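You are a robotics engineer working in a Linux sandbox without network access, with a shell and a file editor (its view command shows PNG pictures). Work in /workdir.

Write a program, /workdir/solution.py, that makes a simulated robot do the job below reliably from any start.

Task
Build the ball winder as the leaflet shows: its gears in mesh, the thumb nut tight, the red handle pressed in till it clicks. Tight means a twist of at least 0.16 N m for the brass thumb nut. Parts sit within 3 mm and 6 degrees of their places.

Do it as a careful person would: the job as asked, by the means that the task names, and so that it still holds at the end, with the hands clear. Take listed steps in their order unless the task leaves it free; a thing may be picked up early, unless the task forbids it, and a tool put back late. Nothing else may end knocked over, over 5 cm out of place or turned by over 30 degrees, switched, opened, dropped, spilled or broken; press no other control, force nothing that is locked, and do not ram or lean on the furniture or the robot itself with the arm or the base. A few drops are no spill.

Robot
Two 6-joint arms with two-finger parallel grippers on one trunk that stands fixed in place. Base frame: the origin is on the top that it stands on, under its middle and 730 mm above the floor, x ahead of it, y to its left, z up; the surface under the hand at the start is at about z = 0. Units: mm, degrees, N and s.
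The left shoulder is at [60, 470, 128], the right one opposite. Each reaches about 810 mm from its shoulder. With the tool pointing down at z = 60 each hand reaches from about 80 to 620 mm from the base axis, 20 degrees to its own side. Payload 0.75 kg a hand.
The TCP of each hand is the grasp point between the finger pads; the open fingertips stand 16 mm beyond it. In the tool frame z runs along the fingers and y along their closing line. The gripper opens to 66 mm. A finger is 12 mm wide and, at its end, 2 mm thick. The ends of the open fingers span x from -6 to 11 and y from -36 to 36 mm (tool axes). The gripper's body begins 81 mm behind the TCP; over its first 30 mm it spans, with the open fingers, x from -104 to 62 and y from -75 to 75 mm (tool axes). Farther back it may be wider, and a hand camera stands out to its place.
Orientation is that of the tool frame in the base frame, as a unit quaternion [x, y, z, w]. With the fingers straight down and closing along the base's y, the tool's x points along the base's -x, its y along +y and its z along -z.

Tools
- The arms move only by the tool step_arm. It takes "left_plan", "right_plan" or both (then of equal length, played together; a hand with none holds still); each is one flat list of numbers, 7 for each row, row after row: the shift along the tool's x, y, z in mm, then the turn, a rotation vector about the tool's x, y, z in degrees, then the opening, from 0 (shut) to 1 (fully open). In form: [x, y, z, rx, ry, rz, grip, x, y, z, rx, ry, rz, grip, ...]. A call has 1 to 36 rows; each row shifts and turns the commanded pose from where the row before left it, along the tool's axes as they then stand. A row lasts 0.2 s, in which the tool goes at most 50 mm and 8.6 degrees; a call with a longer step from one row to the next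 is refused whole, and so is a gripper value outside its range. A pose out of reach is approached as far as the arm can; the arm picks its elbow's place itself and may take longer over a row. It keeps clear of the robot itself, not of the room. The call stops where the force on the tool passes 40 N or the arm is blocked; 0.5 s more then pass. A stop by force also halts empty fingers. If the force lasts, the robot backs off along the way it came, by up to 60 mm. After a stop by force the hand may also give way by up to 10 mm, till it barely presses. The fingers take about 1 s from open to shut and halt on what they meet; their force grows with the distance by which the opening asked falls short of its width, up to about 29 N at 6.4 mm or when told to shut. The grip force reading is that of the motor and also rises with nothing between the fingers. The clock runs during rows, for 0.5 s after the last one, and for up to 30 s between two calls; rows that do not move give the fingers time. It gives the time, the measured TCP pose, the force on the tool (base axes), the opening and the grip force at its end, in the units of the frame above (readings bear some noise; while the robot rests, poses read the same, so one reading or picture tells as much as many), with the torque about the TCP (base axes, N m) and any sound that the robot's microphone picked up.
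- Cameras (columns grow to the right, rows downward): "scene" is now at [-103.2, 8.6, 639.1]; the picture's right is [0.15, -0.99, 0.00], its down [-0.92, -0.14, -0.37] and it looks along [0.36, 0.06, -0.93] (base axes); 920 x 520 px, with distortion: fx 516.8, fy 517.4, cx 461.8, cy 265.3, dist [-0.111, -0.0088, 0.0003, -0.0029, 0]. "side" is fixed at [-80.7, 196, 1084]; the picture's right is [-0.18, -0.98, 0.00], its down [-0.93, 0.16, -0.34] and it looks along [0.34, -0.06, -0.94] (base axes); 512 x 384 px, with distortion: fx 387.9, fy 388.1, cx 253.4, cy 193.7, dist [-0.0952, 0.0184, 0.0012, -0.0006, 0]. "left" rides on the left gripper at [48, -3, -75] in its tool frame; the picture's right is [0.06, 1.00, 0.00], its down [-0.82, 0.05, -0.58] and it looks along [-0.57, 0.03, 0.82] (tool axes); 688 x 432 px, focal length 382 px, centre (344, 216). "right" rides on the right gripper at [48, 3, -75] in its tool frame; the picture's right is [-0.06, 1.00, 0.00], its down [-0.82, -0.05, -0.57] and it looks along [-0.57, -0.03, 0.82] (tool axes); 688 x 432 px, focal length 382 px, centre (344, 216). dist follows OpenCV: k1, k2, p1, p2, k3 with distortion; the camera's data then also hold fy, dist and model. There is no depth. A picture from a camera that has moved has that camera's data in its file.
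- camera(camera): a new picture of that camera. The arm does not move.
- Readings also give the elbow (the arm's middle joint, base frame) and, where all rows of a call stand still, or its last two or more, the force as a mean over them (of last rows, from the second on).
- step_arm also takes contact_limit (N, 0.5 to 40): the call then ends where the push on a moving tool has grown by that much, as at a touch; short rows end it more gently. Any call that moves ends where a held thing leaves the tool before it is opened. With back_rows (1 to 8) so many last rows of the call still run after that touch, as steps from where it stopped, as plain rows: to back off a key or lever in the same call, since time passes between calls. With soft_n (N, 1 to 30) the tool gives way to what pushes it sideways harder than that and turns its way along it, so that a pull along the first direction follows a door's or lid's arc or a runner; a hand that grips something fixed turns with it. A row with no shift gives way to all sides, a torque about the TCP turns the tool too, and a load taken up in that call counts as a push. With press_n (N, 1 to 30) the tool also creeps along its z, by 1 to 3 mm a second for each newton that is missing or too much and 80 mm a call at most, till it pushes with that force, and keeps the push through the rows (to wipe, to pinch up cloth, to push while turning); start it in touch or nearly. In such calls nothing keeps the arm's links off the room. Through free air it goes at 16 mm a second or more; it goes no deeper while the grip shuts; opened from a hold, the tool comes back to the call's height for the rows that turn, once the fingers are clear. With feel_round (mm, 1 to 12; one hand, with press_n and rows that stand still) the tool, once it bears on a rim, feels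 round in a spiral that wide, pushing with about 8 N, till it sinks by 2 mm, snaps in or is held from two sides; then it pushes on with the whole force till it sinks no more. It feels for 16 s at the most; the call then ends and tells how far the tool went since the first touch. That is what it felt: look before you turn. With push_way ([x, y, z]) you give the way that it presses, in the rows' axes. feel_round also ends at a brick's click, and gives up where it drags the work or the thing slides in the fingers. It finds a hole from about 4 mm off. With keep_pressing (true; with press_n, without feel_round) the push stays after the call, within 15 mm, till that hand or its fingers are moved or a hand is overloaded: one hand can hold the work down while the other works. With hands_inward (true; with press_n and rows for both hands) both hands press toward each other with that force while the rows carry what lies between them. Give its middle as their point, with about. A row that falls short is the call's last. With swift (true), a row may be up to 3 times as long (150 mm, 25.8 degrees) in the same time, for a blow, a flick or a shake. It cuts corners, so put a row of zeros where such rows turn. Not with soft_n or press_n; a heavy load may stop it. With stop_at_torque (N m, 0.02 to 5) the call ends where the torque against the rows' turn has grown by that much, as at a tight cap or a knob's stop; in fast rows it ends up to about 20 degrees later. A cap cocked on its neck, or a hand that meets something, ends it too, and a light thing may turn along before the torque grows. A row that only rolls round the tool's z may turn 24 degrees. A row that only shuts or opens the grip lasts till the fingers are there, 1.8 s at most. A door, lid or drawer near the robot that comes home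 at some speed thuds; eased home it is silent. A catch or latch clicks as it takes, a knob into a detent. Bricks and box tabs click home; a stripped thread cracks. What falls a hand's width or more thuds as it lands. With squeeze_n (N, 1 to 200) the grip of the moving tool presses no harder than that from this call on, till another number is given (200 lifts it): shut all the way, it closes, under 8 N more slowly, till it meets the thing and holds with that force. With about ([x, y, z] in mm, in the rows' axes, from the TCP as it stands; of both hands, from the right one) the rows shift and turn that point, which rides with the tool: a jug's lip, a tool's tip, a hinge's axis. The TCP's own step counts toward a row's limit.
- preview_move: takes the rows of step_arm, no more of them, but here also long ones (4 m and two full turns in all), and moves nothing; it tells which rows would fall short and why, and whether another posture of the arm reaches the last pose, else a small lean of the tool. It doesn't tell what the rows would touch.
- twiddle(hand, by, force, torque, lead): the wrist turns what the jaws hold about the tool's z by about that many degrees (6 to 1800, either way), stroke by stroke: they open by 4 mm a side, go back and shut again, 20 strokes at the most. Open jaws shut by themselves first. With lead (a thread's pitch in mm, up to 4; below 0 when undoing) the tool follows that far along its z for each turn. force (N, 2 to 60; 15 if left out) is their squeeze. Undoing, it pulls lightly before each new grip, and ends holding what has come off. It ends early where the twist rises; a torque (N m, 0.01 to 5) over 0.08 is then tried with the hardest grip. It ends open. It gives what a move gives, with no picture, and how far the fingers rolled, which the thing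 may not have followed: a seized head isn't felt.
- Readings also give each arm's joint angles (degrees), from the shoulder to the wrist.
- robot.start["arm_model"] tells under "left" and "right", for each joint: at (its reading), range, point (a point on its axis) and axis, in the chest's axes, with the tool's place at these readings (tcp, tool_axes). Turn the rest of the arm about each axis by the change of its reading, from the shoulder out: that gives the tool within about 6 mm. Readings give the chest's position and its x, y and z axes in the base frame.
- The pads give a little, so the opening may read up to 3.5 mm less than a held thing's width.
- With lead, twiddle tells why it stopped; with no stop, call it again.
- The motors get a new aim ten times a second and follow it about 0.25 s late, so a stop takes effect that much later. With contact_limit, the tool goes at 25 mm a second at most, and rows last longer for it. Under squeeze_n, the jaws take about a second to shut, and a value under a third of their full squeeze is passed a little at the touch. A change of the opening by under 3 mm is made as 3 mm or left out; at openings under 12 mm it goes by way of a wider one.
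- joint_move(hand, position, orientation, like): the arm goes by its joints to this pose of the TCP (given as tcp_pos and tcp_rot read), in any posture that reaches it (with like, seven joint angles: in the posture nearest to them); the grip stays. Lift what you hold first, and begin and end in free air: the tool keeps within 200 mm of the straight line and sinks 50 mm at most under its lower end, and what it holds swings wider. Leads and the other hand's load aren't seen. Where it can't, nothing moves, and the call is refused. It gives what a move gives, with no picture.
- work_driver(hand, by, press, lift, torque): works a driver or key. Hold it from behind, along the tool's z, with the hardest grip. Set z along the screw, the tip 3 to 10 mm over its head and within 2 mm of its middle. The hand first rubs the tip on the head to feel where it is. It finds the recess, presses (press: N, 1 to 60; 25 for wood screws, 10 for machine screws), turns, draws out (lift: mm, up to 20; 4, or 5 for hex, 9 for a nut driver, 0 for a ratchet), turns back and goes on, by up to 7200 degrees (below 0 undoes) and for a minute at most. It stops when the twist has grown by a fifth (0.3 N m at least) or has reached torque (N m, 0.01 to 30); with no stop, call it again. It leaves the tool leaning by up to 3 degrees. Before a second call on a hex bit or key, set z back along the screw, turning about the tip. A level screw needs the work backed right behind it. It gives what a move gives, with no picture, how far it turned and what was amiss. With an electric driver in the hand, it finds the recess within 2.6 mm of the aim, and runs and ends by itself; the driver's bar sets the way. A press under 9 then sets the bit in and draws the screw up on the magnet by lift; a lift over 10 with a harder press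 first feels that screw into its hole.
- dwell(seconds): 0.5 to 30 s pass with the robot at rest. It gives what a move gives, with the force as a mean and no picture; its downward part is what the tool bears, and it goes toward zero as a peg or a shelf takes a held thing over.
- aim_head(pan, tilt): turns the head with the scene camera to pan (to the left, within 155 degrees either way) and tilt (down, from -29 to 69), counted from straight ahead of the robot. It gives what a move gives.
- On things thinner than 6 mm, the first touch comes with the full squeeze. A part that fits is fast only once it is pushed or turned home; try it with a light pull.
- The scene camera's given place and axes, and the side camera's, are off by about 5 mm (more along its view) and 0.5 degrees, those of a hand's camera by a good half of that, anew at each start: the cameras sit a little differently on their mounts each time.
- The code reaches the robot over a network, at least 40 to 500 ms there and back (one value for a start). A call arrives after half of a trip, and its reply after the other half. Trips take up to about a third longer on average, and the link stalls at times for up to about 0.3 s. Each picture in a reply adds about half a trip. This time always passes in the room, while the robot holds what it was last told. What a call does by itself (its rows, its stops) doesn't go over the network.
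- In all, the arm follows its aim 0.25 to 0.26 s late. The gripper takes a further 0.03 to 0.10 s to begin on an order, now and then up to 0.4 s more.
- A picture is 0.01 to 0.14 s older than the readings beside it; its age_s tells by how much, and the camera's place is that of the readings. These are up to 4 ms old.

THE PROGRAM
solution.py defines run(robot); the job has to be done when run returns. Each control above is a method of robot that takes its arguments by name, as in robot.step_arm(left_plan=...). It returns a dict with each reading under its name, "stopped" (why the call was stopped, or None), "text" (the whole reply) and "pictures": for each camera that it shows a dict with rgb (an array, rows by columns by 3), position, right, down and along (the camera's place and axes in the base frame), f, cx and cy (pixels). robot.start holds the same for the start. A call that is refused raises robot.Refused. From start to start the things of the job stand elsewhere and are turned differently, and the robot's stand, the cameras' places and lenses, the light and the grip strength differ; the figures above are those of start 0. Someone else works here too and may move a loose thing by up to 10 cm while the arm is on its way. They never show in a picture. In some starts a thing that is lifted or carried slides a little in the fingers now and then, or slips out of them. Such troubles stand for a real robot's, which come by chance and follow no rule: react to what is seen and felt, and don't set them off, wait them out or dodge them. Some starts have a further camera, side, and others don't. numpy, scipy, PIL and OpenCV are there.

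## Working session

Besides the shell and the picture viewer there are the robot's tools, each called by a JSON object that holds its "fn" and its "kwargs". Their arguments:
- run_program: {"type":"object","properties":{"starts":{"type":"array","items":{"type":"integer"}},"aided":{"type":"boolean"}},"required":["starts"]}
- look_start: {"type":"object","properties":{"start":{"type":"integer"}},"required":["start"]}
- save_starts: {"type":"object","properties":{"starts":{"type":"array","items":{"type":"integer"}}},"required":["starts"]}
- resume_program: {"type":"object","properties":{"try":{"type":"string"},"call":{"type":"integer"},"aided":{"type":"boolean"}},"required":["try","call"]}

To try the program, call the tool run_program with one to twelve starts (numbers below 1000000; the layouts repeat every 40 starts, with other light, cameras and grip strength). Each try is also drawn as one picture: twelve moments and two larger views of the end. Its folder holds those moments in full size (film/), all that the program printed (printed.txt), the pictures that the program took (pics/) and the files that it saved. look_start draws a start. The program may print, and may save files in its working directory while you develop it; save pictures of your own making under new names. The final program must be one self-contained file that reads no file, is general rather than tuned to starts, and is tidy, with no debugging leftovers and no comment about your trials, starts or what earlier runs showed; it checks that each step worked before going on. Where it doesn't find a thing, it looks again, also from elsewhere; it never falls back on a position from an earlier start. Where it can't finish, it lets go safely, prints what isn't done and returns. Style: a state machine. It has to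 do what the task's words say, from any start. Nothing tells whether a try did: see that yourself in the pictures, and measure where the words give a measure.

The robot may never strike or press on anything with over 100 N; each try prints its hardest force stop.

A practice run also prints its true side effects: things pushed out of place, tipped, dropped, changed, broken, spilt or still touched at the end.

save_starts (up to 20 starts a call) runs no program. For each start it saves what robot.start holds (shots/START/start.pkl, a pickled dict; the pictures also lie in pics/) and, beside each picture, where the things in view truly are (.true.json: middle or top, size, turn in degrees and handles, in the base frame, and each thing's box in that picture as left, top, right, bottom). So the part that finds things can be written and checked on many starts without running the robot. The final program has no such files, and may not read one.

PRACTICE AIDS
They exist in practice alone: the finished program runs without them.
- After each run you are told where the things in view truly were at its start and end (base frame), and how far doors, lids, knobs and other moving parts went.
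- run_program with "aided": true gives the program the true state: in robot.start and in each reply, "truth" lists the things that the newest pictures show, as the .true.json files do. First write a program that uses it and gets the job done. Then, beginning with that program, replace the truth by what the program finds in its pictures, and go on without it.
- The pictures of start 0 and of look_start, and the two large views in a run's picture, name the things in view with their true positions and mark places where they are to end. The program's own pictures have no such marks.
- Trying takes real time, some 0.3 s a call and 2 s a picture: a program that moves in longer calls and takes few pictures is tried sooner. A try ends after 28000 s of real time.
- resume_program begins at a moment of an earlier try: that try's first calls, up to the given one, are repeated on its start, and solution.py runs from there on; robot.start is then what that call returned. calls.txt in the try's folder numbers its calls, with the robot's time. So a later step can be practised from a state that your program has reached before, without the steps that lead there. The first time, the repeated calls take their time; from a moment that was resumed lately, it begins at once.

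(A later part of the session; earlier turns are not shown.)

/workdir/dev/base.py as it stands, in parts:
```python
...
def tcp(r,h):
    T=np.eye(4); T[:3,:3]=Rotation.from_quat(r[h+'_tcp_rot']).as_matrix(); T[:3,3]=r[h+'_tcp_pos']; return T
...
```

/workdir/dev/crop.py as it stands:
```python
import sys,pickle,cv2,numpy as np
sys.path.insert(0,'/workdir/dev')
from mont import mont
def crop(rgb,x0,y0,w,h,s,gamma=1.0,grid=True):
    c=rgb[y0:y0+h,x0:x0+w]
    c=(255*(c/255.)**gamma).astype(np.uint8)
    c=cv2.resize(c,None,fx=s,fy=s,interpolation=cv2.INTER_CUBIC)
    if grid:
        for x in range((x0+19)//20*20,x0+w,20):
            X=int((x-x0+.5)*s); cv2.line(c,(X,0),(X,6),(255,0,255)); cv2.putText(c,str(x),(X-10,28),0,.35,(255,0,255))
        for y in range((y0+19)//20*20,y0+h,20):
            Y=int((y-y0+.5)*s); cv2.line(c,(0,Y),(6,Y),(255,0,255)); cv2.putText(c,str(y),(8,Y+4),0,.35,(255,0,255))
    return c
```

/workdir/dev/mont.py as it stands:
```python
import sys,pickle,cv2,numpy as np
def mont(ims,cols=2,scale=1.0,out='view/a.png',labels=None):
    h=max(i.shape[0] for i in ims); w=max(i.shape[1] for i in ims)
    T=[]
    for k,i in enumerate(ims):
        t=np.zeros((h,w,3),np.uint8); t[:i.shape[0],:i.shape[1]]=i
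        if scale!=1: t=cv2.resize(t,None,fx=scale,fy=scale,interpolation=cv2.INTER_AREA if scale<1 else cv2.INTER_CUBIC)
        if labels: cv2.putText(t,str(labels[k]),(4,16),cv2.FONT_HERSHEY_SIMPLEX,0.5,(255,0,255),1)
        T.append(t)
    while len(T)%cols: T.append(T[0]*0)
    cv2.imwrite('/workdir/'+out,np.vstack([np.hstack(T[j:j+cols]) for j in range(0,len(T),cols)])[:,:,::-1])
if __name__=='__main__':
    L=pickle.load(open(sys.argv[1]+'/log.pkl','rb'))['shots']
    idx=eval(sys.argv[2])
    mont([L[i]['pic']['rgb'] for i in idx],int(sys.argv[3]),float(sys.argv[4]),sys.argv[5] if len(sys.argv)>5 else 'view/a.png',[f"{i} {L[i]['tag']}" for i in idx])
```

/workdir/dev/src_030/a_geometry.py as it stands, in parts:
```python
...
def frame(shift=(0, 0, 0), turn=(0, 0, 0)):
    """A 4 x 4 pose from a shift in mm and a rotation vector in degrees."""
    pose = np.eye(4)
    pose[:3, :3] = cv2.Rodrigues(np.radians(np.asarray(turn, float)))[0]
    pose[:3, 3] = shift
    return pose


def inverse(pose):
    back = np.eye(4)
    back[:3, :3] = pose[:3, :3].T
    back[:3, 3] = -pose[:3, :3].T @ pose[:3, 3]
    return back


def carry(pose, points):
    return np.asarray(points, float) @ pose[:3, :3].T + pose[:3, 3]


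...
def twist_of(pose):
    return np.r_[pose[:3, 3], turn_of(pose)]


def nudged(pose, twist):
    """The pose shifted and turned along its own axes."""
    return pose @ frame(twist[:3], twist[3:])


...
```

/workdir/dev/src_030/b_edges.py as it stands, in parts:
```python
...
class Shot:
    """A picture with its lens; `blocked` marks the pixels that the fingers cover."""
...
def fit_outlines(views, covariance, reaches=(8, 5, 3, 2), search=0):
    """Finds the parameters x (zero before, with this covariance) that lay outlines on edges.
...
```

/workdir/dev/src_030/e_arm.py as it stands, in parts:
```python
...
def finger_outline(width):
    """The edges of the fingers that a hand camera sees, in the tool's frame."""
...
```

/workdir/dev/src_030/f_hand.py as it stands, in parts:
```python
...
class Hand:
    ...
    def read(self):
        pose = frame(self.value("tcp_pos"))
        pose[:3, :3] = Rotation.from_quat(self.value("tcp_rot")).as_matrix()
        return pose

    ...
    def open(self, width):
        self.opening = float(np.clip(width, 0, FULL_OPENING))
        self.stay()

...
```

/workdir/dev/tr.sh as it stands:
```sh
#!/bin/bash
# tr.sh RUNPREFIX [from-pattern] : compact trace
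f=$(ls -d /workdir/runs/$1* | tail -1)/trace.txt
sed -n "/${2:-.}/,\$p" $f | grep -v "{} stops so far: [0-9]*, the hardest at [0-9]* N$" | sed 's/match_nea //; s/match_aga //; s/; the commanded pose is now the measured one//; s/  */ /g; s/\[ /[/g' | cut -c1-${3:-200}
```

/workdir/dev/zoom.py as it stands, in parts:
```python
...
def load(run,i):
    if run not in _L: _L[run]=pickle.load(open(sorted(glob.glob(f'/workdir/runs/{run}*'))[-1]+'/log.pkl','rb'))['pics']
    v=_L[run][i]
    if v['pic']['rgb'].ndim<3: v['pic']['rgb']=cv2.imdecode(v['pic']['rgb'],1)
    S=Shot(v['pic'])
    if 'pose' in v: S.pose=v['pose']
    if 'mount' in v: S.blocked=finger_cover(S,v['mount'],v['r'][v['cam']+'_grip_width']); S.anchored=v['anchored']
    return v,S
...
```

```bash
cd /workdir; grep -n "^== choose" runs/031_start136/trace.txt | head -20; dev/tr.sh 031_start136 "^== choose.*yarn guide" 170 | sed "s/{'push_way[^}]*}//" | head -150
```

```text
10:== choose [7] t=11.9 real=25 small gear 
58:== choose [56] t=112.4 real=197 spindle left
102:== choose [93] t=182.2 real=300 crank wheel left
148:== choose [137] t=270.3 real=403 thumb nut right
234:== choose [240] t=497.5 real=740 handle right
287:== choose [290] t=613.0 real=924 yarn guide right
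349:== choose [351] t=748.5 real=1107 yarn guide left
372:== choose [380] t=855.4 real=1262 yarn guide left
422:== choose [433] t=994.3 real=1447 yarn guide left
== choose [290] t=613.0 real=924 yarn guide right
== approach [290] t=613.0 real=924 yarn guide left
 [293] pic 69 l d=1.4/0.3 at [93.6 245.3 127.3] w 33.3
 match_lyi yarn guide q0.71 [103.7 247.3 11.1] tilt 0.3 yaw -0.3
 [294] settle 0x [-0.1 -1.3 1.5] F [-0.2, -1.6, 7.4]
 [295] pic 70 l d=0.4/0.1 at [99.6 245.5 93.5] w 33.3
 match_lyi yarn guide q0.67 [103.7 247.3 11. ] tilt 0.4 yaw -0.2
== take [295] t=622.6 real=933 yarn guide left
 [298] settle 1x [-0.6 -0.9 -0.1] F [1.5, -0.7, 6.2]
 [301] pic 71 l d=0.2/0.1 at [104.7 246.3 101.6] w 12.5
 yarn guide q0.24 [104.3 247.2 40. ] tilt 1.0 yaw -0.5
== route [301] t=631.3 real=943 yarn guide left
== sight [301] t=631.3 real=943 yarn guide left
 [305] pic 72 l d=1.0/0.1 at [-0.2 133.7 112.1] w 12.5
 yarn guide q0.29 [0. 133.4 49.6] tilt 0.5 yaw -0.1
== enter [305] t=638.0 real=953 yarn guide left
 [306] glide to [0. 120. 44.] miss [2.3 0.2 -2.5] [0.1 -0. 0.5] F [0.0, 11.0, -0.4]
 [307] glide to [0. 120. 38.5] miss [0.6 0.9 -0.2] [0. 0.1 0.1] F [1.6, -3.7, 3.8]
 [308] glide to [0. 120. 35.2] miss [0.7 -1.7 1.8] [-0.5 -0.3 -0.3] F [0.1, -1.7, 7.0]
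 [309] glide to [0. 120. 34.] miss [0.6 -2.3 3. ] [-0.7 -0. -0.1] F [-2.2, -1.5, 13.8]
 [310] glide to [0. 120. 51.5] miss [-1.7 1.5 -5.5] [0.5 -0. 0.2] F [1.3, 0.0, -8.5]
== sight [310] t=647.8 real=967 yarn guide left
 [314] pic 73 l LOOSE d=0.0/0.0 at [1.8 135.1 111.5] w 12.5
 yarn guide q0.27 [1.2 134.9 49.2] tilt 0.5 yaw -0.6
== enter [314] t=652.5 real=974 yarn guide left
 [315] glide to [0. 120. 44.] miss [1.1 0.4 -1.1] [0. -0. -0.1] F [-1.3, 10.2, -0.8]
 [316] glide to [0. 120. 39.9] miss [-0.4 -0.6 -0.7] [0.2 0.1 0.1] F [0.2, -0.8, 4.9]
 [317] glide to [0. 120. 36.2] miss [0.8 -0.2 0.7] [-0.1 -0.3 0.1] F [0.3, -7.5, 11.0]
 [318] glide to [0. 120. 34.] miss [2.1 -2. 2.5] [-0.6 -0.6 -0.3] F [0.7, -4.7, 12.9]
 [319] glide to [0. 120. 33.4] miss [0.4 -1.6 2.1] [-0.7 0.1 0. ] F [0.2, -1.2, 9.4]
 [320] glide to [0. 120. 51.6] miss [-2.5 2.4 -6.1] [0.7 0.4 0.1] F [0.7, 0.2, -8.5]
== sight [320] t=664.1 real=992 yarn guide left
 [324] pic 74 l d=0.1/0.0 at [0.5 136.6 110.4] w 11.7
 yarn guide q0.28 [-0.8 137.1 47.6] tilt 1.2 yaw -0.7
== enter [324] t=668.7 real=1000 yarn guide left
 [325] glide to [0. 120. 44.] miss [-0.2 -0.1 -1.6] [0.2 -0. 0.3] F [-0.5, 10.7, -0.4]
 [326] glide to [0. 120. 39.4] miss [1.5 -2.3 0.6] [-0.6 -0.1 -0.2] F [-0.8, -1.8, 5.2]
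 [327] glide to [0. 120. 37.] miss [0.7 -0.4 0.5] [-0.3 -0. -0.1] F [0.4, -1.5, 4.5]
 [328] glide to [0. 120. 34.5] miss [-0.6 0. 1. ] [-0.3 -0.4 0.2] F [0.3, -0.6, 7.7]
 [329] glide to [0. 120. 32.5] miss [-0.3 -0.3 2.9] [-0.3 -0.2 -0.4] F [-2.8, 9.0, 10.8]
 [330] glide to [0. 120. 52.] miss [-1.1 -0.6 -4.9] [0.4 0.3 0.1] F [-0.3, 0.0, -8.2]
== sight [330] t=680.4 real=1016 yarn guide left
 [334] pic 75 l d=0.1/0.0 at [-0.4 134.6 110.1] w 11.5
 yarn guide q0.33 [-1.6 134.9 47.3] tilt 1.4 yaw -1.5
== enter [334] t=685.0 real=1024 yarn guide left
 [335] glide to [-0. 120. 44.] miss [0.4 0.6 -0.8] [-0.1 -0. 0.2] F [-3.0, 10.4, -1.2]
 [336] glide to [-0. 120. 40.2] miss [1.2 -0.9 0. ] [-0.3 -0.1 0. ] F [0.3, -2.3, 5.3]
 [337] glide to [-0. 120. 37.2] miss [1.1 -0.9 0.6] [-0.2 -0.1 -0. ] F [0.4, -1.4, 5.0]
 [338] glide to [-0. 120. 34.8] miss [1. -0.6 0.5] [-0.1 -0.2 0.1] F [0.4, -2.9, 7.2]
 [339] glide to [-0. 120. 32.3] miss [1.4 -2.1 2.8] [-0.4 -0.4 -0.3] F [0.3, -5.3, 15.7]
 [340 t=696.7] step_arm {} stopped in row 4 (left hand): the held thing left the tool
 [340] glide to [-0. 120. 32.] miss [-1. 1.2 -3.5] [0. 0.2 0.2] F [0.8, -3.4, 2.2]
 SETBACK the yarn guide does not go in
== recover [340] t=696.7 real=1041 yarn guide left
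== survey [342] t=700.2 real=1046 yarn guide left
 [345] pic 76 overview True [-0.9 -1.2 -0.4]
 find_part yarn guide q0.82 [-7.4 123.2 43.1] tilt 89.6 yaw -82.8
== search [345] t=706.8 real=1054 yarn guide left
 [348] pic 77 l d=0.4/0.1 at [-66.4 122.1 130.2] w 65.9
 find_part yarn guide q0.65 [-8.2 123.5 43.8] tilt 88.3 yaw -83.5
 [351] pic 78 l d=0.5/0.2 at [-6.4 135.8 164.3] w 65.9
 find_part yarn guide q0.84 [-6.1 124.5 52.7] tilt 94.1 yaw -83.3
== choose [351] t=748.5 real=1107 yarn guide left
== approach [351] t=748.5 real=1111 yarn guide left
 [354] pic 79 l d=0.8/0.1 at [-71.5 116.2 113.2] w 33.0
 match_lyi yarn guide q0.79 [-8.3 123.2 43.5] tilt 90.8 yaw -83.0
 [356] settle 1x [0.4 -0.2 1.3] F [-2.5, 9.5, 1.0]
 [357] pic 80 l d=0.6/0.1 at [-60. 116.7 74.8] w 33.0
 match_lyi yarn guide q0.79 [-7.6 122.9 45.4] tilt 91.5 yaw -83.7
== take [357] t=765.1 real=1129 yarn guide left
 [360 t=773.6] step_arm {} stopped in row 2 (left hand): the force on the tool passed its limit at 44 N (the readings are from after the stop)
 [360] settle 1x [-1.3 2.6 -8. ] F [0.2, 0.2, 1.0]
 [363] pic 81 l d=0.2/0.1 at [-64.2 114.8 89.6] w 12.5
 yarn guide q0.36 [-6.2 121.2 72.9] tilt 91.5 yaw -83.7
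== route [363] t=776.9 real=1145 yarn guide left
== set_down [363] t=776.9 real=1145 yarn guide left
 [369] settle 2x [2.5 -0.9 -2.2] F [0.2, -2.9, 10.9]
== survey [371] t=805.8 real=1185 yarn guide left
 [374] pic 82 overview True [-0.8 -1.4 -0.4]
 find_part yarn guide q0.81 [122.6 -59. 17.2] tilt 94.2 yaw 177.9
== search [374] t=815.1 real=1195 yarn guide left
 [377] pic 83 r d=1.1/0.2 at [149.6 -51.5 126.6] w 65.9
 find_part yarn guide q0.60 [127. -61.2 18. ] tilt 93.9 yaw -179.1
 [380] pic 84 r d=0.6/0.1 at [86.6 -22.2 128.2] w 65.9
 find_part yarn guide q0.64 [122.1 -58.7 16.6] tilt 90.9 yaw 179.7
== choose [380] t=855.4 real=1262 yarn guide left
== approach [380] t=855.4 real=1265 yarn guide right
 [383] pic 85 r d=0.4/0.1 at [125.1 -23.7 82.5] w 33.0
 match_lyi yarn guide q0.63 [122.5 -58.2 15.8] tilt 90.4 yaw 178.9
 [384] settle 0x [1.1 1.6 -2.2] F [0.6, 1.8, 5.0]
 [385] pic 86 r d=0.2/0.1 at [121.6 -26.3 51.2] w 33.0
 match_lyi yarn guide q0.58 [122.9 -58.6 15.7] tilt 90.3 yaw 179.5
== take [385] t=888.9 real=1293 yarn guide right
 [387] settle 0x [-1. -0.5 -1.1] F [1.4, 2.5, 5.1]
 [390] pic 87 r d=0.1/0.0 at [121.5 -26.1 53.2] w 12.5
 yarn guide q0.58 [121.2 -59.8 43.7] tilt 90.8 yaw 179.2
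== route [390] t=898.8 real=1304 yarn guide right
== hand_over [390] t=898.8 real=1304 yarn guide right
 [393] pic 88 r d=1.5/0.3 at [74.6 -36.9 184.3] w 12.5
 yarn guide q0.49 [87.3 -47.8 153.6] tilt 44.9 yaw -108.1
 [396] settle 0x [-0.2 -0.7 -0.1] F [-2.4, 10.9, -1.4]
 [397] pic 89 l d=1.3/0.1 at [31.2 9.2 225.2] w 38.6
 yarn guide q0.58 [87.4 -48.8 152.5] tilt 44.6 yaw -108.2
 [398] settle 0x [0.1 -1.6 0.3] F [-1.8, 10.3, -1.2]
 [399] pic 90 l d=0.2/0.1 at [42.8 -7. 209.5] w 38.6
 yarn guide q0.52 [86.5 -47.5 153.5] tilt 45.1 yaw -108.8
 [402] settle 2x [0. -0.1 -0. ] F [-2.3, 15.7, 0.5]
 [409] pic 91 l d=0.4/0.0 at [53.2 -19.2 195. ] w 12.5
 yarn guide q0.23 [84.4 -47.8 152.7] tilt 45.1 yaw -109.3
== route [409] t=941.5 real=1356 yarn guide left
== sight [409] t=941.5 real=1356 yarn guide left
 [413] pic 92 l d=0.1/0.0 at [0.3 135.5 108.5] w 12.5
 yarn guide q0.24 [-0.1 135.4 48.1] tilt 0.6 yaw -0.7
== enter [413] t=953.0 real=1370 yarn guide left
 [414] glide to [0. 120. 44.] miss [-0.3 0.6 0.2] [0.1 -0. -0.1] F [-0.7, 10.7, -2.3]
 [415] glide to [0. 120. 41.2] miss [0.2 -0.7 1.1] [-0.1 -0. -0.2] F [-0.3, -3.6, 13.5]
 [416] glide to [0. 120. 39.3] miss [1.2 -2.5 0. ] [-0.3 -0. 0.3] F [0.7, -1.7, 4.8]
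 [417] glide to [0. 120. 36.4] miss [1. -2. -0.1] [-0.5 -0.2 0.2] F [2.5, -9.5, 5.3]
 [418] glide to [0. 120. 33.3] miss [0.8 -1.8 1.3] [-0.7 -0.3 -0.1] F [3.7, -7.1, 6.5]
 [419] glide to [0. 120. 31.6] miss [0. -1.1 1.4] [-0.6 -0.2 -0. ] F [1.7, -12.1, 6.5]
 [420] glide to [0. 120. 30.] miss [-0.5 -0.7 -0.7] [-0.1 0. 0.1] F [0.7, -1.0, 3.4]
== press [420] t=966.3 real=1393 yarn guide left
 [421] glide to [0. 120. 21.] miss [-0.3 -2. 6.7] [-0.6 0. -0.2] F [-3.3, -2.9, 20.5]
 [422] push (10, 8)  tcp [0.1 118.9 87.6] tilt 11.8 F [-2.4, -2.0, 13.6] T [-1.49, 0.12, -0.2
 [423] push (16, 8)  tcp [0.3 118.4 87.4] tilt 11.8 F [-3.2, 0.9, 18.9] T [-1.49, 0.08, -0.27]
 [424] push (22, 8)  tcp [0.3 117.9 87. ] tilt 12.1 F [-2.8, 1.4, 25.0] T [-1.45, 0.12, -0.27]
 [425] push (28, 8)  tcp [1. 117.1 86.4] tilt 12.3 F [-4.7, 0.7, 36.8] T [-1.72, 0.29, -0.38]
 [426] push (30, 8)  tcp [1.2 116.8 86.3] tilt 12.4 F [-5.0, 1.1, 38.5] T [-1.28, 0.29, -0.24]
 [427] push (1, 6) {} tcp [0.1 119. 87.4] tilt 12.2 F [2.3, -3.6, 4.6] T [-1.12, 0.02, -0.16]
== release [427] t=983.1 real=1430 yarn guide left
== verify [429] t=988.5 real=1440 yarn guide left
 [430] pic 93 l d=0.1/0.1 at [-10.4 123.7 125.6] w 32.6
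 yarn guide q0.81 [-1. 120.4 24.6] tilt 1.5 yaw 0.2
 [433] pic 94 l d=0.6/0.1 at [19.9 121.2 124.7] w 32.6
 match_loo yarn guide q0.74 [-0.4 120. 22.4] tilt 0.4 yaw 14.4
== choose [433] t=994.3 real=1447 yarn guide left
== approach [433] t=994.3 real=1447 yarn guide left
 [437] pic 95 l d=0.5/0.1 at [13. 122.8 138.3] w 32.6
 match_lyi yarn guide q0.50 [0.7 120.6 22.4] tilt 0.4 yaw 14.3
 [438] settle 0x [-0.4 -1.3 -1.9] F [1.9, -0.7, 4.8]
 [439] pic 96 l d=0.1/0.0 at [4.6 123.2 108.1] w 32.6
 match_lyi yarn guide q0.45 [0.9 120.6 22.5] tilt 0.4 yaw 14.2
== take [439] t=1010.4 real=1461 yarn guide left
 [442] settle 1x [0.1 1.1 -2.4] F [-0.4, 4.9, 9.9]
== press [443] t=1017.6 real=1469 yarn guide left
 [444] glide to [0. 120. 21.] miss [2.2 2.3 4.7] [0.6 1. 7.2] F [1.6, 21.6, 12.7]
 [445] push (10, 8)  tcp [4.1 121.4 88.7] tilt 12.1 F [2.0, 14.9, 16.2] T [-0.51, 0.56, 0.48]
 [446] push (16, 8)  tcp [4.1 120.9 88.6] tilt 12.0 F [2.3, 12.1, 20.0] T [-0.44, 0.65, 0.48
 [447] push (22, 8)  tcp [4.3 120. 88.3] tilt 12.0 F [2.5, 10.8, 25.5] T [-0.33, 0.49, 0.42]
 [448 t=1029.0] step_arm {'press_n': 28, 'push_way': [0.20711595701491636, -0.014024374055742299, 0.9782158745809333]} stopped in row 4 (left hand): the force on the tool
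```

```bash
cd /workdir; dev/tr.sh 031_start136 "^== press .443" 220 | sed "s/{'push_way[^}]*}//" | tail -14; python3 dev/show.py 031_start136 "[70,71,72,73,74,75,92,93,94]" 3 0.9
```

```text
 [445] push (10, 8)  tcp [4.1 121.4 88.7] tilt 12.1 F [2.0, 14.9, 16.2] T [-0.51, 0.56, 0.48]
 [446] push (16, 8)  tcp [4.1 120.9 88.6] tilt 12.0 F [2.3, 12.1, 20.0] T [-0.44, 0.65, 0.48]
 [447] push (22, 8)  tcp [4.3 120. 88.3] tilt 12.0 F [2.5, 10.8, 25.5] T [-0.33, 0.49, 0.42]
 [448 t=1029.0] step_arm {'press_n': 28, 'push_way': [0.20711595701491636, -0.014024374055742299, 0.9782158745809333]} stopped in row 4 (left hand): the force on the tool passed its limit at 40 N (the readings are from a
 [448] push (28, 8)  tcp [4.1 119.8 88.2] tilt 12.1 F [-1.0, 0.1, 3.3] T [-0.32, -0.16, 0.1]
 [449] push (30, 8)  tcp [3.9 119.6 86.5] tilt 11.9 F [-0.8, 10.7, 31.2] T [0.24, 0.34, 0.11]
 [450] push (1, 6) {} tcp [4.6 120.8 87.4] tilt 11.9 F [-3.4, 6.6, 3.8] T [0.17, 0.16, 0.01]
== release [450] t=1033.7 real=1505 yarn guide left
== verify [452] t=1039.0 real=1514 yarn guide left
 [453] pic 97 l LOOSE d=0.0/0.0 at [16.8 120.3 131.7] w 33.0
 yarn guide q0.80 [2.3 118.2 26.8] tilt 1.6 yaw 1.2
 [457] pic 98 l d=0.1/0.1 at [20.2 119.3 125.5] w 33.0
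 match_loo yarn guide q0.45 [1.2 120.2 20.9] tilt 0.5 yaw -1.5
== finish [457] t=1052.4 real=1525 left
```

View /workdir/view/a.png

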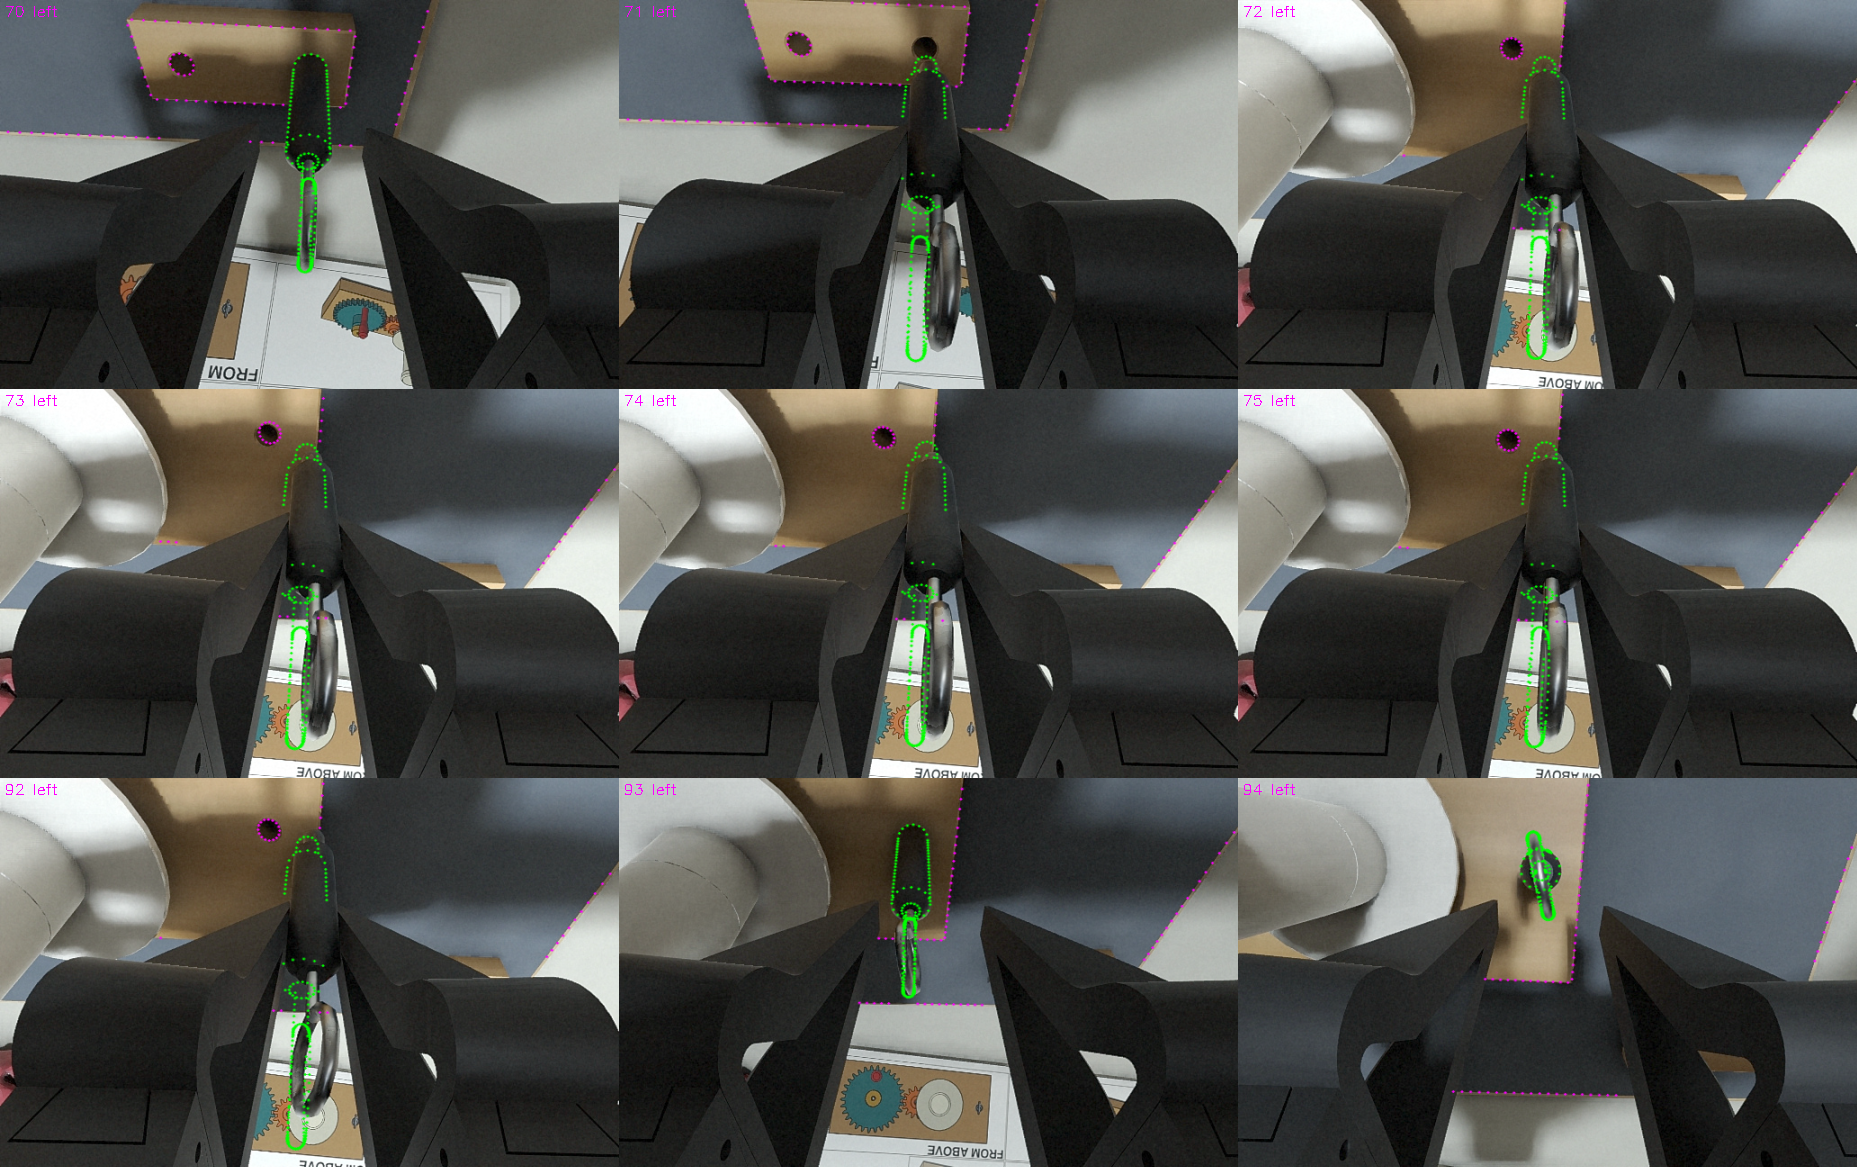

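```bash
cd /workdir; cat dev/zoom.py | head -30; cat > dev/an_mount.py <<'E'
exec(open('/workdir/dev/base.py').read())
def pics_of(run):
    D=pickle.load(open(run+'/log.pkl','rb')); return D
def shot_of(p): return Shot(dict(p['pic'],rgb=cv2.imdecode(p['pic']['rgb'],1)))
def fit_mount(shot,width,mount0,cov=(2,2,3,.3,.3,.3)):
    edges,fits=finger_outline(width),[]
    for depth in (-7,-3.5,0,3.5,7):
        guess=nudged(mount0,(0,0,depth,0,0,0))
        fit=fit_outlines([(shot,lambda x: inverse(nudged(guess,x)),lambda pose: edges)],np.diag(cov)**2.0,(12,8,5,3,2),20)
        fits.append(Sighting(nudged(guess,fit.x),fit.support))
    return max(fits,key=lambda s:s.quality)
if __name__=='__main__':
  for run in sorted(glob.glob(f'/workdir/runs/{sys.argv[1]}*')):
    D=pics_of(run)
    for side in('left','right'):
        P=[(i,p) for i,p in enumerate(D['pics']) if p['cam']==side]
        used=[p['mount'] for i,p in P if 'mount' in p][-1]
        for i,p in P[::int(sys.argv[2])]:
            s=shot_of(p); m0=inverse(tcp(p['r'],side))@s.pose; w=p['r'][side+'_grip_width']
            f=fit_mount(s,w,m0); g=fit_mount(s,w,m0,(3,3,4,2,2,2))
            print(run[-8:],side[0],i,'w',w,'q%.2f'%f.quality,twist_of(inverse(m0)@f.pose).round(1),'| free q%.2f'%g.quality,twist_of(inverse(m0)@g.pose).round(1))
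        print('   used',twist_of(inverse(m0)@used).round(1))
E
python3 dev/an_mount.py 031_start136 5
```

```text
exec(open('/workdir/dev/base.py').read())
BY={p.name:p for p in PARTS}; _L={}
def load(run,i):
    if run not in _L: _L[run]=pickle.load(open(sorted(glob.glob(f'/workdir/runs/{run}*'))[-1]+'/log.pkl','rb'))['pics']
    v=_L[run][i]
    if v['pic']['rgb'].ndim<3: v['pic']['rgb']=cv2.imdecode(v['pic']['rgb'],1)
    S=Shot(v['pic'])
    if 'pose' in v: S.pose=v['pose']
    if 'mount' in v: S.blocked=finger_cover(S,v['mount'],v['r'][v['cam']+'_grip_width']); S.anchored=v['anchored']
    return v,S
def zoom(v,S,items,box,s=3,gamma=.6):
    im=big(v['pic']['rgb'],s,gamma); back=inverse(S.pose)
    for part,T,col in items:
        e=moved(back@T,part_edges(part,S.pose[:3,3],T,FIXTURES)); draw(im,S,e[S.sees(e[:,:3])],col,s,16)
    x0,y0,x1,y1=[int(b*s) for b in box]; return im[y0:y1,x0:x1]
if __name__=='__main__' and len(sys.argv)>1:
    ims=[];labs=[]
    for run,i in eval(sys.argv[1]):
        v,S=load(run,i); items=[(BY[v['load']],v['tool']@v['held'],(0,255,0))] if v.get('load') and len(sys.argv)<5 else []
        ims.append(zoom(v,S,items,eval(sys.argv[2]))); labs.append(f'{run[1:3]}.{run[9:]}:{i}')
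    mont(ims,int(sys.argv[3]),1.0,labels=labs)
start136 l 0 w 65.9 q0.84 [-0.2  0.1 -9.5 -0.2  0.2  0.3] | free q0.84 [ 5.1 -2.7  0.8 -0.2 -1.2  1.3]
start136 l 8 w 41.9 q0.91 [ 0.2  0.1 -9.3 -0.1  0.2  0.3] | free q0.91 [-0.1  0.  -9.2 -0.2  0.4  0.3]
start136 l 13 w 19.4 q0.69 [ 0.7 -2.2  3.4  0.1  0.3  0.2] | free q0.77 [ 4.4 -2.9  5.   0.1 -2.   1.9]
start136 l 19 w 34.1 q0.65 [ 1.5 -3.6  3.6 -0.1  0.2  0.3] | free q0.71 [ 4.2 -2.6  2.6  0.1 -1.3  1.5]
start136 l 24 w 54.4 q0.86 [-0.2  0.3 -9.2 -0.2  0.3  0.4] | free q0.86 [-0.5  0.2 -9.2 -0.2  0.4  0.4]
start136 l 69 w 33.3 q1.00 [ -0.3   0.6 -10.3  -0.2   0.2   0.2] | free q1.00 [ -0.6   0.5 -10.3  -0.2   0.4   0.2]
start136 l 74 w 11.7 q0.73 [-0.2  0.8 -9.4 -0.1  0.2  0.2] | free q0.85 [ 4.3 -3.4  9.5 -0.  -2.1  2. ]
start136 l 80 w 33.0 q1.00 [-0.5  0.5 -9.8 -0.   0.2  0.3] | free q1.00 [-0.6  0.4 -9.8 -0.1  0.3  0.3]
start136 l 92 w 12.5 q0.69 [  0.1   0.7 -10.8  -0.1   0.2   0.1] | free q0.76 [ 4.2 -3.2  7.8  0.2 -1.8  1.7]
start136 l 97 w 33.0 q0.98 [-0.3  0.2 -9.5 -0.   0.2  0.3] | free q0.98 [-0.5  0.2 -9.5 -0.1  0.3  0.3]
   used [ 2.6 -1.7  0.2  0.1 -0.1  0.4]
start136 r 1 w 65.9 q0.88 [ 2.9 -0.2  0.8  0.1 -0.2  0.2] | free q0.88 [ 3.1 -0.2  0.8  0.1 -0.2  0.2]
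start136 r 30 w 48.0 q0.85 [ 2.2  0.   1.2  0.1 -0.2  0.1] | free q0.85 [ 2.6  0.1  1.1  0.2 -0.4  0.1]
start136 r 35 w 27.4 q0.57 [ 1.9  3.3 -5.1 -0.1 -0.  -0.2] | free q0.58 [ 1.4  1.2 -4.5 -1.2  0.3 -0.3]
start136 r 41 w 25.4 q0.81 [ 2.1 -0.1  0.2  0.1 -0.1 -0.1] | free q0.82 [ 2.4  0.1  0.3  0.2 -0.3  0. ]
start136 r 46 w 38.9 q0.89 [ 2.6 -0.2  0.5  0.3 -0.1  0.1] | free q0.90 [ 2.9 -0.1  0.7  0.4 -0.3  0.1]
start136 r 51 w 38.7 q0.88 [ 2.4 -0.6  1.4  0.3 -0.1  0.1] | free q0.88 [ 2.7 -0.5  1.4  0.4 -0.4  0.1]
start136 r 56 w 45.4 q0.86 [ 2.5 -0.3  1.1  0.2 -0.2  0.2] | free q0.87 [ 2.8 -0.2  1.1  0.3 -0.4  0.2]
start136 r 66 w 17.4 q0.78 [ 2.2  0.5  0.4  0.2 -0.   0.1] | free q0.76 [ 2.8  0.5  0.9  0.3 -0.4  0.3]
start136 r 86 w 33.0 q0.97 [ 2.5 -0.1  0.8  0.1 -0.2  0.1] | free q0.97 [ 3.1  0.1  0.9  0.3 -0.6  0.2]
   used [ 2.8 -0.1  1.3  0.2 -0.4  0.2]
```

```bash
cd /workdir; cat > dev/an_mount2.py <<'E'
import sys; _m=__name__; __name__='x'
exec(open('/workdir/dev/an_mount.py').read())
def joint(pairs,m0,depths=(-14,-10.5,-7,-3.5,0,3.5,7,10.5,14),search=20):
    fits=[]
    for depth in depths:
        guess=nudged(m0,(0,0,depth,0,0,0))
        views=[(s,lambda x: inverse(nudged(guess,x)),lambda pose,e=finger_outline(w): e) for s,w in pairs]
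        fit=fit_outlines(views,np.diag([2,2,3,.3,.3,.3])**2.0,(12,8,5,3,2),search)
        fits.append(Sighting(nudged(guess,fit.x),fit.support))
    return max(fits,key=lambda s:s.quality)
def err(a,b):  # error at the TCP, as seen: tool-frame displacement
    return twist_of(a@inverse(b))
if _m=='__main__':
 OUT={}
 for pre in sys.argv[1:]:
  for run in sorted(glob.glob(f'/workdir/runs/{pre}*')):
    D=pics_of(run)
    for side in('left','right'):
        P=[(i,p) for i,p in enumerate(D['pics']) if p['cam']==side]
        used=[p['mount'] for i,p in P if 'mount' in p][-1]
        free=[(i,p) for i,p in P if not p.get('load')]
        sel=free[::max(len(free)//10,1)]
        p=P[0][1]; m0=inverse(tcp(p['r'],side))@shot_of(p).pose
        ref=joint([(shot_of(p),p['r'][side+'_grip_width']) for i,p in sel],m0,(-10,-5,0,5,10))
        OUT[run[-12:],side]=dict(m0=m0,ref=ref.pose,used=used,pics=[(i,p['pic'],p['r'][side+'_grip_width']) for i,p in free[:9]])
        print(run[-12:],side[0],'q%.2f'%ref.quality,twist_of(inverse(m0)@ref.pose).round(1),'used err',err(used,ref.pose)[:3].round(1),flush=True)
 pickle.dump(OUT,open('/workdir/dev/mounts2.pkl','wb'))
E
python3 dev/an_mount2.py 028 029 031
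```

```text
028_start104 l q0.90 [ 2.6  0.   6.6 -0.1  0.6  0. ] used err [ 0.1  0.1 -0. ]
028_start104 r q0.86 [-0.4 -3.2  4.8  0.3 -0.  -0.1] used err [-0.  0. -0.]
028_start106 l q0.89 [ 1.6 -2.5 -0.7 -0.1  0.   0.1] used err [-0. -0.  0.]
028_start106 r q0.84 [ 0.9  0.7 12.  -0.1 -0.1  0.3] used err [-0.   0.   0.1]
028_start108 l q0.91 [ 0.2 -2.2  5.  -0.1  0.2  0.1] used err [-0.  -0.   0.1]
028_start108 r q0.91 [-0.5 -2.2 -4.1  0.3 -0.3 -0.1] used err [-0.  -0.   0.1]
028_start109 l q0.87 [ 2.7  0.3  0.7 -0.1 -0.1  0. ] used err [ 0.  -0.  -0.1]
028_start109 r q0.84 [ 2.5 -3.1  5.4  0.2 -0.4  0.3] used err [-0. -0.  0.]
028_start110 l q0.90 [ 2.   3.1  1.2 -0.   0.3  0.4] used err [-0. -0. -0.]
028_start110 r q0.89 [ 0.   1.2  7.7 -0.   0.   0. ] used err [-0.   0.   0.1]
028_start111 l q0.92 [ 0.8 -5.   1.9  0.1  0.2  0.2] used err [-0.  0.  0.]
028_start111 r q0.84 [ 0.6  2.5  3.2  0.  -0.2  0.2] used err [-0.1 -0.   0.1]
028_start113 l q0.90 [ 0.9  3.2  0.2 -0.3  0.2  0.3] used err [ 0. -0. -0.]
028_start113 r q0.90 [ 2.2  0.9 -0.8  0.1 -0.1  0.1] used err [-0. -0.  0.]
028_start114 l q0.87 [ 1.6 -0.3 -4.   0.2  0.3 -0. ] used err [-0.  0.  0.]
028_start114 r q0.91 [-0.1  0.1  2.6  0.  -0.7 -0.1] used err [-0.1 -0.   0.1]
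028_start115 l q0.83 [-0.4  0.9 -0.3 -0.   0.1  0.2] used err [-0.1  0.   0.2]
028_start115 r q0.82 [-1.1 -0.2  1.   0.  -0.1  0. ] used err [-0.  -0.   0.1]
028_start116 l q0.88 [ 3.6  0.3  7.5  0.1  0.1 -0.2] used err [-0.1 -0.   0.1]
028_start116 r q0.83 [-1.7  1.5 -2.5  0.3 -0.3 -0.1] used err [-0.  -0.   0.1]
028_start118 l q0.89 [ 2.9 -1.7  1.5  0.2  0.1 -0.3] used err [-0.1  0.   0.1]
028_start118 r q0.88 [ 0.2 -0.9  1.6  0.2 -0.5 -0. ] used err [-0.1 -0.   0.1]
028_start119 l q0.92 [ 1.2 -2.2  1.1  0.3  0.1 -0.1] used err [ 0.  -0.  -0.1]
028_start119 r q0.87 [ 0.4  0.2 -1.8  0.2 -0.1 -0.1] used err [-0.  0.  0.]
029_start120 l q0.41 [ 6.1 -3.7 13.   0.5 -1.4  0.6] used err [ 3.7  1.9 -6.9]
029_start120 r q0.83 [ 1.7  0.1  0.8 -0.2 -0.5  0.2] used err [-0.  -0.   0.1]
029_start121 l q0.87 [ 1.   1.7 -1.6  0.  -0.1 -0. ] used err [-0.1  0.   0.1]
029_start121 r q0.89 [-2.1  0.8  3.1 -0.  -0.4 -0.3] used err [-0. -0.  0.]
029_start122 l q0.89 [-0.1 -0.9 -2.9  0.   0.2 -0.2] used err [-0.1  0.   0.1]
029_start122 r q0.85 [-2.   1.2  1.8 -0.1  0.   0.1] used err [-0.   0.   0.1]
029_start123 l q0.89 [ 0.1 -0.8 -0.1 -0.1  0.4  0. ] used err [-0.1  0.   0.2]
029_start123 r q0.90 [-1.   4.4 -5.6 -0.1  0.1 -0.1] used err [-0.1 -0.   0.1]
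029_start124 l q0.91 [ 2.3 -0.2  5.1 -0.1  0.4 -0.3] used err [-0.  0.  0.]
029_start124 r q0.87 [ 1.4 -1.4  1.4 -0.   0.3 -0.1] used err [0. 0. 0.]
029_start125 l q0.89 [ 1.8 -2.7  1.4 -0.4  0.2 -0.2] used err [-0.   0.   0.1]
029_start125 r q0.90 [ 2.3 -2.3 -0.3 -0.2  0.1  0.2] used err [-0.  -0.   0.1]
029_start126 l q0.85 [-1.6  0.8 -1.9  0.3  0.2  0.1] used err [-0.   0.   0.1]
029_start126 r q0.87 [-2.3  0.   3.3  0.2 -0.  -0.3] used err [-0. -0.  0.]
029_start127 l q0.91 [-0.5  0.7  3.9 -0.   0.3 -0.1] used err [-0.  0.  0.]
029_start127 r q0.82 [ 2.   0.7 -2.7  0.  -0.1 -0.2] used err [-0.  -0.   0.1]
029_start128 l q0.88 [ 1.3  2.3  1.6 -0.3  0.1  0.2] used err [-0. -0. -0.]
029_start128 r q0.89 [ 1.8 -0.1  3.2  0.3 -0.4  0. ] used err [-0.1 -0.   0.2]
029_start129 l q0.92 [ 0.9 -1.   0.6 -0.2  0.   0. ] used err [-0. -0.  0.]
029_start129 r q0.84 [ 0.6  0.4 -2.4 -0.  -0.2 -0.1] used err [-0.1 -0.   0.1]
029_start130 l q0.88 [ 2.9 -1.9  7.7  0.1  0.2 -0.1] used err [-0.1 -0.   0.1]
029_start130 r q0.85 [ 0.7 -0.7  5.  -0.1 -0.3 -0.2] used err [-0.  -0.   0.1]
029_start131 l q0.88 [-0.5 -2.3 -0.8  0.   0.4 -0.1] used err [-0.1  0.   0.2]
029_start131 r q0.89 [-2.2  1.  -4.4  0.1 -0.3 -0.3] used err [-0.1 -0.   0.1]
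031_start132 l q0.90 [-3.2 -1.5  0.6  0.1  0.1 -0. ] used err [-0.1  0.   0.1]
031_start132 r q0.89 [ 2.  -0.1  0.1 -0.2 -0.3 -0. ] used err [-0. -0. -0.]
031_start133 l q0.89 [-1.9  0.9  2.7 -0.1 -0.2  0.2] used err [-0.  -0.   0.1]
031_start133 r q0.87 [ 1.3 -0.7 -3.7  0.  -0.4  0.2] used err [-0.  -0.   0.1]
031_start134 l q0.87 [ 0.3 -2.4 -0.2 -0.2  0.3 -0.1] used err [-0.  0.  0.]
031_start134 r q0.90 [ 4.2  0.7  7.4 -0.2  0.1  0.1] used err [-0.  -0.   0.1]
031_start136 l q0.87 [-0.3  0.  -9.7 -0.2  0.3  0.3] used err [-3.5  2.7  8.9]
031_start136 r q0.86 [ 3.1 -0.3  0.8  0.1 -0.3  0.2] used err [-0.1 -0.   0.1]
031_start139 l q0.84 [ 1.3  2.4  0.2 -0.1  0.7 -0.2] used err [-0.   0.1 -0. ]
031_start139 r q0.88 [ 1.9 -2.5  3.6  0.1 -0.1 -0.2] used err [-0. -0.  0.]
```

```bash
cd /workdir; cat > dev/an_mount3.py <<'E'
__name__='y'
exec(open('/workdir/dev/an_mount2.py').read())
OUT=pickle.load(open('/workdir/dev/mounts2.pkl','rb'))
rng=np.random.default_rng(1)
def sh(p): return Shot(dict(p,rgb=cv2.imdecode(p['rgb'],1)))
for key in [('029_start120','left'),('031_start136','left'),('028_start106','right')]:
    d=OUT[key]; print(key,[(i,w) for i,p,w in d['pics']],twist_of(inverse(d['m0'])@d['used']).round(1))
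    for k in (0,1,5):
        i,p,w=d['pics'][k]; s=sh(p)
        print(' pic',i,' '.join('%d:%.2f(%.0f)'%(dep,f.quality,twist_of(inverse(d['m0'])@f.pose)[2]) for dep in range(-16,17,4) for f in [joint([(s,w)],d['m0'],(dep,))]))
    pairs=[(sh(d['pics'][k][1]),d['pics'][k][2]) for k in (1,5)]
    print(' joint',' '.join('%d:%.2f(%.0f)'%(dep,f.quality,twist_of(inverse(d['m0'])@f.pose)[2]) for dep in range(-16,17,4) for f in [joint(pairs,d['m0'],(dep,))]))
E
python3 dev/an_mount3.py
```

```text
('029_start120', 'left') [(0, 66.0), (17, 66.0), (18, 66.0), (19, 66.0), (20, 66.0), (21, 60.0), (22, 60.0), (28, 56.5), (56, 32.0)] [ 6.2 -3.1  5.2  0.2  0.2 -0.2]
 pic 0 -16:0.50(-17) -12:0.53(-12) -8:0.52(-11) -4:0.52(-7) 0:0.75(1) 4:0.49(1) 8:0.47(8) 12:0.48(12) 16:0.34(17)
 pic 17 -16:0.35(-16) -12:0.36(-10) -8:0.37(-9) -4:0.37(-8) 0:0.36(-8) 4:0.36(7) 8:0.37(7) 12:0.46(13) 16:0.43(17)
 pic 21 -16:0.29(-19) -12:0.29(-15) -8:0.46(-8) -4:0.47(-8) 0:0.42(-6) 4:0.44(6) 8:0.43(7) 12:0.58(14) 16:0.30(16)
 joint -16:0.19(-15) -12:0.25(-14) -8:0.35(-9) -4:0.36(-5) 0:0.33(-5) 4:0.39(6) 8:0.37(7) 12:0.43(14) 16:0.25(16)
('031_start136', 'left') [(0, 65.9), (4, 65.9), (5, 65.9), (6, 65.9), (7, 65.9), (8, 41.9), (9, 41.9), (15, 39.0), (17, 60.2)] [ 2.6 -1.8 -0.2 -0.1  0.1  0.5]
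 pic 0 -16:0.84(-10) -12:0.84(-10) -8:0.84(-10) -4:0.84(-9) 0:0.67(1) 4:0.66(1) 8:0.85(10) 12:0.42(11) 16:0.45(16)
 pic 4 -16:0.71(-9) -12:0.71(-9) -8:0.71(-9) -4:0.58(-6) 0:0.59(-1) 4:0.60(-0) 8:0.37(6) 12:0.41(11) 16:0.44(16)
 pic 8 -16:0.91(-10) -12:0.91(-10) -8:0.91(-10) -4:0.90(-10) 0:0.65(0) 4:0.46(2) 8:0.78(13) 12:0.80(13) 16:0.40(15)
 joint -16:0.81(-10) -12:0.81(-10) -8:0.81(-9) -4:0.81(-9) 0:0.45(1) 4:0.42(1) 8:0.46(3) 12:0.33(9) 16:0.28(13)
('028_start106', 'right') [(1, 66.0), (28, 66.0), (29, 66.0), (30, 66.0), (31, 66.0), (32, 48.1), (33, 48.1), (39, 46.5), (60, 43.5)] [ 0.9  0.7 12.1 -0.  -0.1  0.3]
 pic 1 -16:0.12(-16) -12:0.16(-9) -8:0.16(-9) -4:0.43(-4) 0:0.43(-3) 4:0.63(10) 8:0.95(12) 12:0.95(12) 16:0.95(12)
 pic 28 -16:0.08(-19) -12:0.51(-7) -8:0.44(-3) -4:0.43(-2) 0:0.45(4) 4:0.44(6) 8:0.97(12) 12:0.97(12) 16:0.97(12)
 pic 32 -16:0.34(-11) -12:0.32(-11) -8:0.42(-4) -4:0.43(-0) 0:0.65(6) 4:0.86(12) 8:0.86(12) 12:0.86(12) 16:0.86(12)
 joint -16:0.06(-15) -12:0.08(-8) -8:0.31(-4) -4:0.45(7) 0:0.90(12) 4:0.90(12) 8:0.90(12) 12:0.90(12) 16:0.90(12)
```

```bash
cd /workdir; cat > dev/an_mount3.py <<'E'
__name__='y'
exec(open('/workdir/dev/an_mount2.py').read())
OUT=pickle.load(open('/workdir/dev/mounts2.pkl','rb'))
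OUT['029_start120','left']['ref']=OUT['029_start120','left']['used']
rng=np.random.default_rng(1)
def sh(p): return Shot(dict(p,rgb=cv2.imdecode(p['rgb'],1)))
def wide(pairs,m0):
    def fit(guess,reaches,search):
        views=[(s,lambda x: inverse(nudged(guess,x)),lambda pose,e=finger_outline(w): e) for s,w in pairs]
        f=fit_outlines(views,np.diag([2,2,3,.3,.3,.3])**2.0,reaches,search); return Sighting(nudged(guess,f.x),f.support)
    fits=[fit(m0@frame(s),(12,8,5,3,2),20) for s in product((-5,0,5),(-5,0,5),range(-15,16,6))]
    best=max(fits,key=lambda s:s.quality)
    wrong=max([f.quality for f in fits if np.linalg.norm(err(f.pose,best.pose)[:3])>2]+[0])
    return best,wrong,sum(np.linalg.norm(err(f.pose,best.pose)[:3])<.5 for f in fits)
for key,d in list(OUT.items())[int(sys.argv[1])::2]:
    other=[k for k in range(1,9) if d['pics'][k][2]<50][0]
    pairs=[(sh(d['pics'][k][1]),d['pics'][k][2]) for k in (1,other)]
    off=rng.uniform(-1,1,3)*(9,9,16); m0=d['m0'].copy(); m0[:3,3]=carry(d['ref'],off)
    t=time.time(); b,wrong,n=wide(pairs,m0)
    print(key[0][-3:],key[1][0],pairs[1][1],off.round(),'q%.2f wrong %.2f n%d'%(b.quality,wrong,n),err(b.pose,d['ref'])[:3].round(1),'%.1fs'%(time.time()-t),flush=True)
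E
python3 dev/an_mount3.py 0 > /tmp/m0 & python3 dev/an_mount3.py 1 > /tmp/m1; wait; cat /tmp/m0 /tmp/m1 | sed 's/  */ /g' | awk '{print}' | sort -k8 | cut -c1-80 | awk 'match($0,/q[0-9.]+/){print substr($0,RSTART)" "$1$2}' | sort | sed -n '1,10p;$p'; cat /tmp/m0 /tmp/m1 | grep -o "wrong [0-9.]*" | sort | tail -3;  cat /tmp/m0 /tmp/m1 | grep -o " n[0-9]*" | sort -V | head -3
```

```text
q0.72 wrong 0.53 n4 [-0.1 0. 0. ] 0.9s 114l
q0.76 wrong 0.54 n4 [-0. 0.1 -0.1] 0.8s 139l
q0.79 wrong 0.47 n4 [0. 0. 0.] 0.9s 120l
q0.80 wrong 0.48 n5 [-0.1 0. 0.1] 0.8s 115l
q0.80 wrong 0.58 n12 [ 0. -0. -0.1] 0.8s 110l
q0.82 wrong 0.46 n9 [-0. -0. 0.] 0.8s 129l
q0.82 wrong 0.58 n7 [-0. 0. -0.] 0.7s 118l
q0.82 wrong 0.59 n11 [-0.1 0. 0.1] 0.8s 136l
q0.82 wrong 0.60 n5 [ 0. 0. -0.1] 0.8s 106l
q0.83 wrong 0.41 n4 [-0. -0. 0.] 0.8s 133l
q0.96 wrong 0.58 n16 [-0. -0. 0.1] 0.8s 108r
wrong 0.61
wrong 0.63
wrong 0.64
 n2
 n3
 n4Traceback (most recent call last):
  File "/workdir/dev/an_mount3.py", line 16, in <module>
    other=[k for k in range(1,9) if d['pics'][k][2]<50][0]
          ~~~~~~~~~~~~~~~~~~~~~~~~~~~~~~~~~~~~~~~~~~~~~^^^
IndexError: list index out of range
```

```bash
cd /workdir; sed -i "s/if d\['pics'\]\[k\]\[2\]<50\]\[0\]/if d['pics'][k][2]<62][-1]/" dev/an_mount3.py; python3 dev/an_mount3.py 0 > /tmp/m0 & python3 dev/an_mount3.py 1 > /tmp/m1; wait; cat /tmp/m0 /tmp/m1 | wc -l; cat /tmp/m0 /tmp/m1 | sed 's/  */ /g' | awk 'match($0,/q[0-9.]+/){print substr($0,RSTART)" "$1$2" "$3}' | sort | sed -n '1,6p'; cat /tmp/m0 /tmp/m1 | grep -E "n[0-9]+ \[.*[1-9]\.[0-9 ]*.*\] " 
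```

```text
58
q0.76 wrong 0.54 n4 [-0. 0.1 -0.1] 1.4s 139l 31.6
q0.79 wrong 0.47 n4 [0. 0. 0.] 0.9s 120l 32.0
q0.79 wrong 0.70 n7 [-0. 0. -0.] 0.9s 118l 57.0
q0.80 wrong 0.39 n3 [ 0. -0. -0.1] 0.9s 109l 42.2
q0.80 wrong 0.58 n12 [ 0. -0. -0.1] 0.9s 110l 31.9
q0.80 wrong 0.59 n8 [-0. -0. -0.] 1.2s 136l 60.2
```

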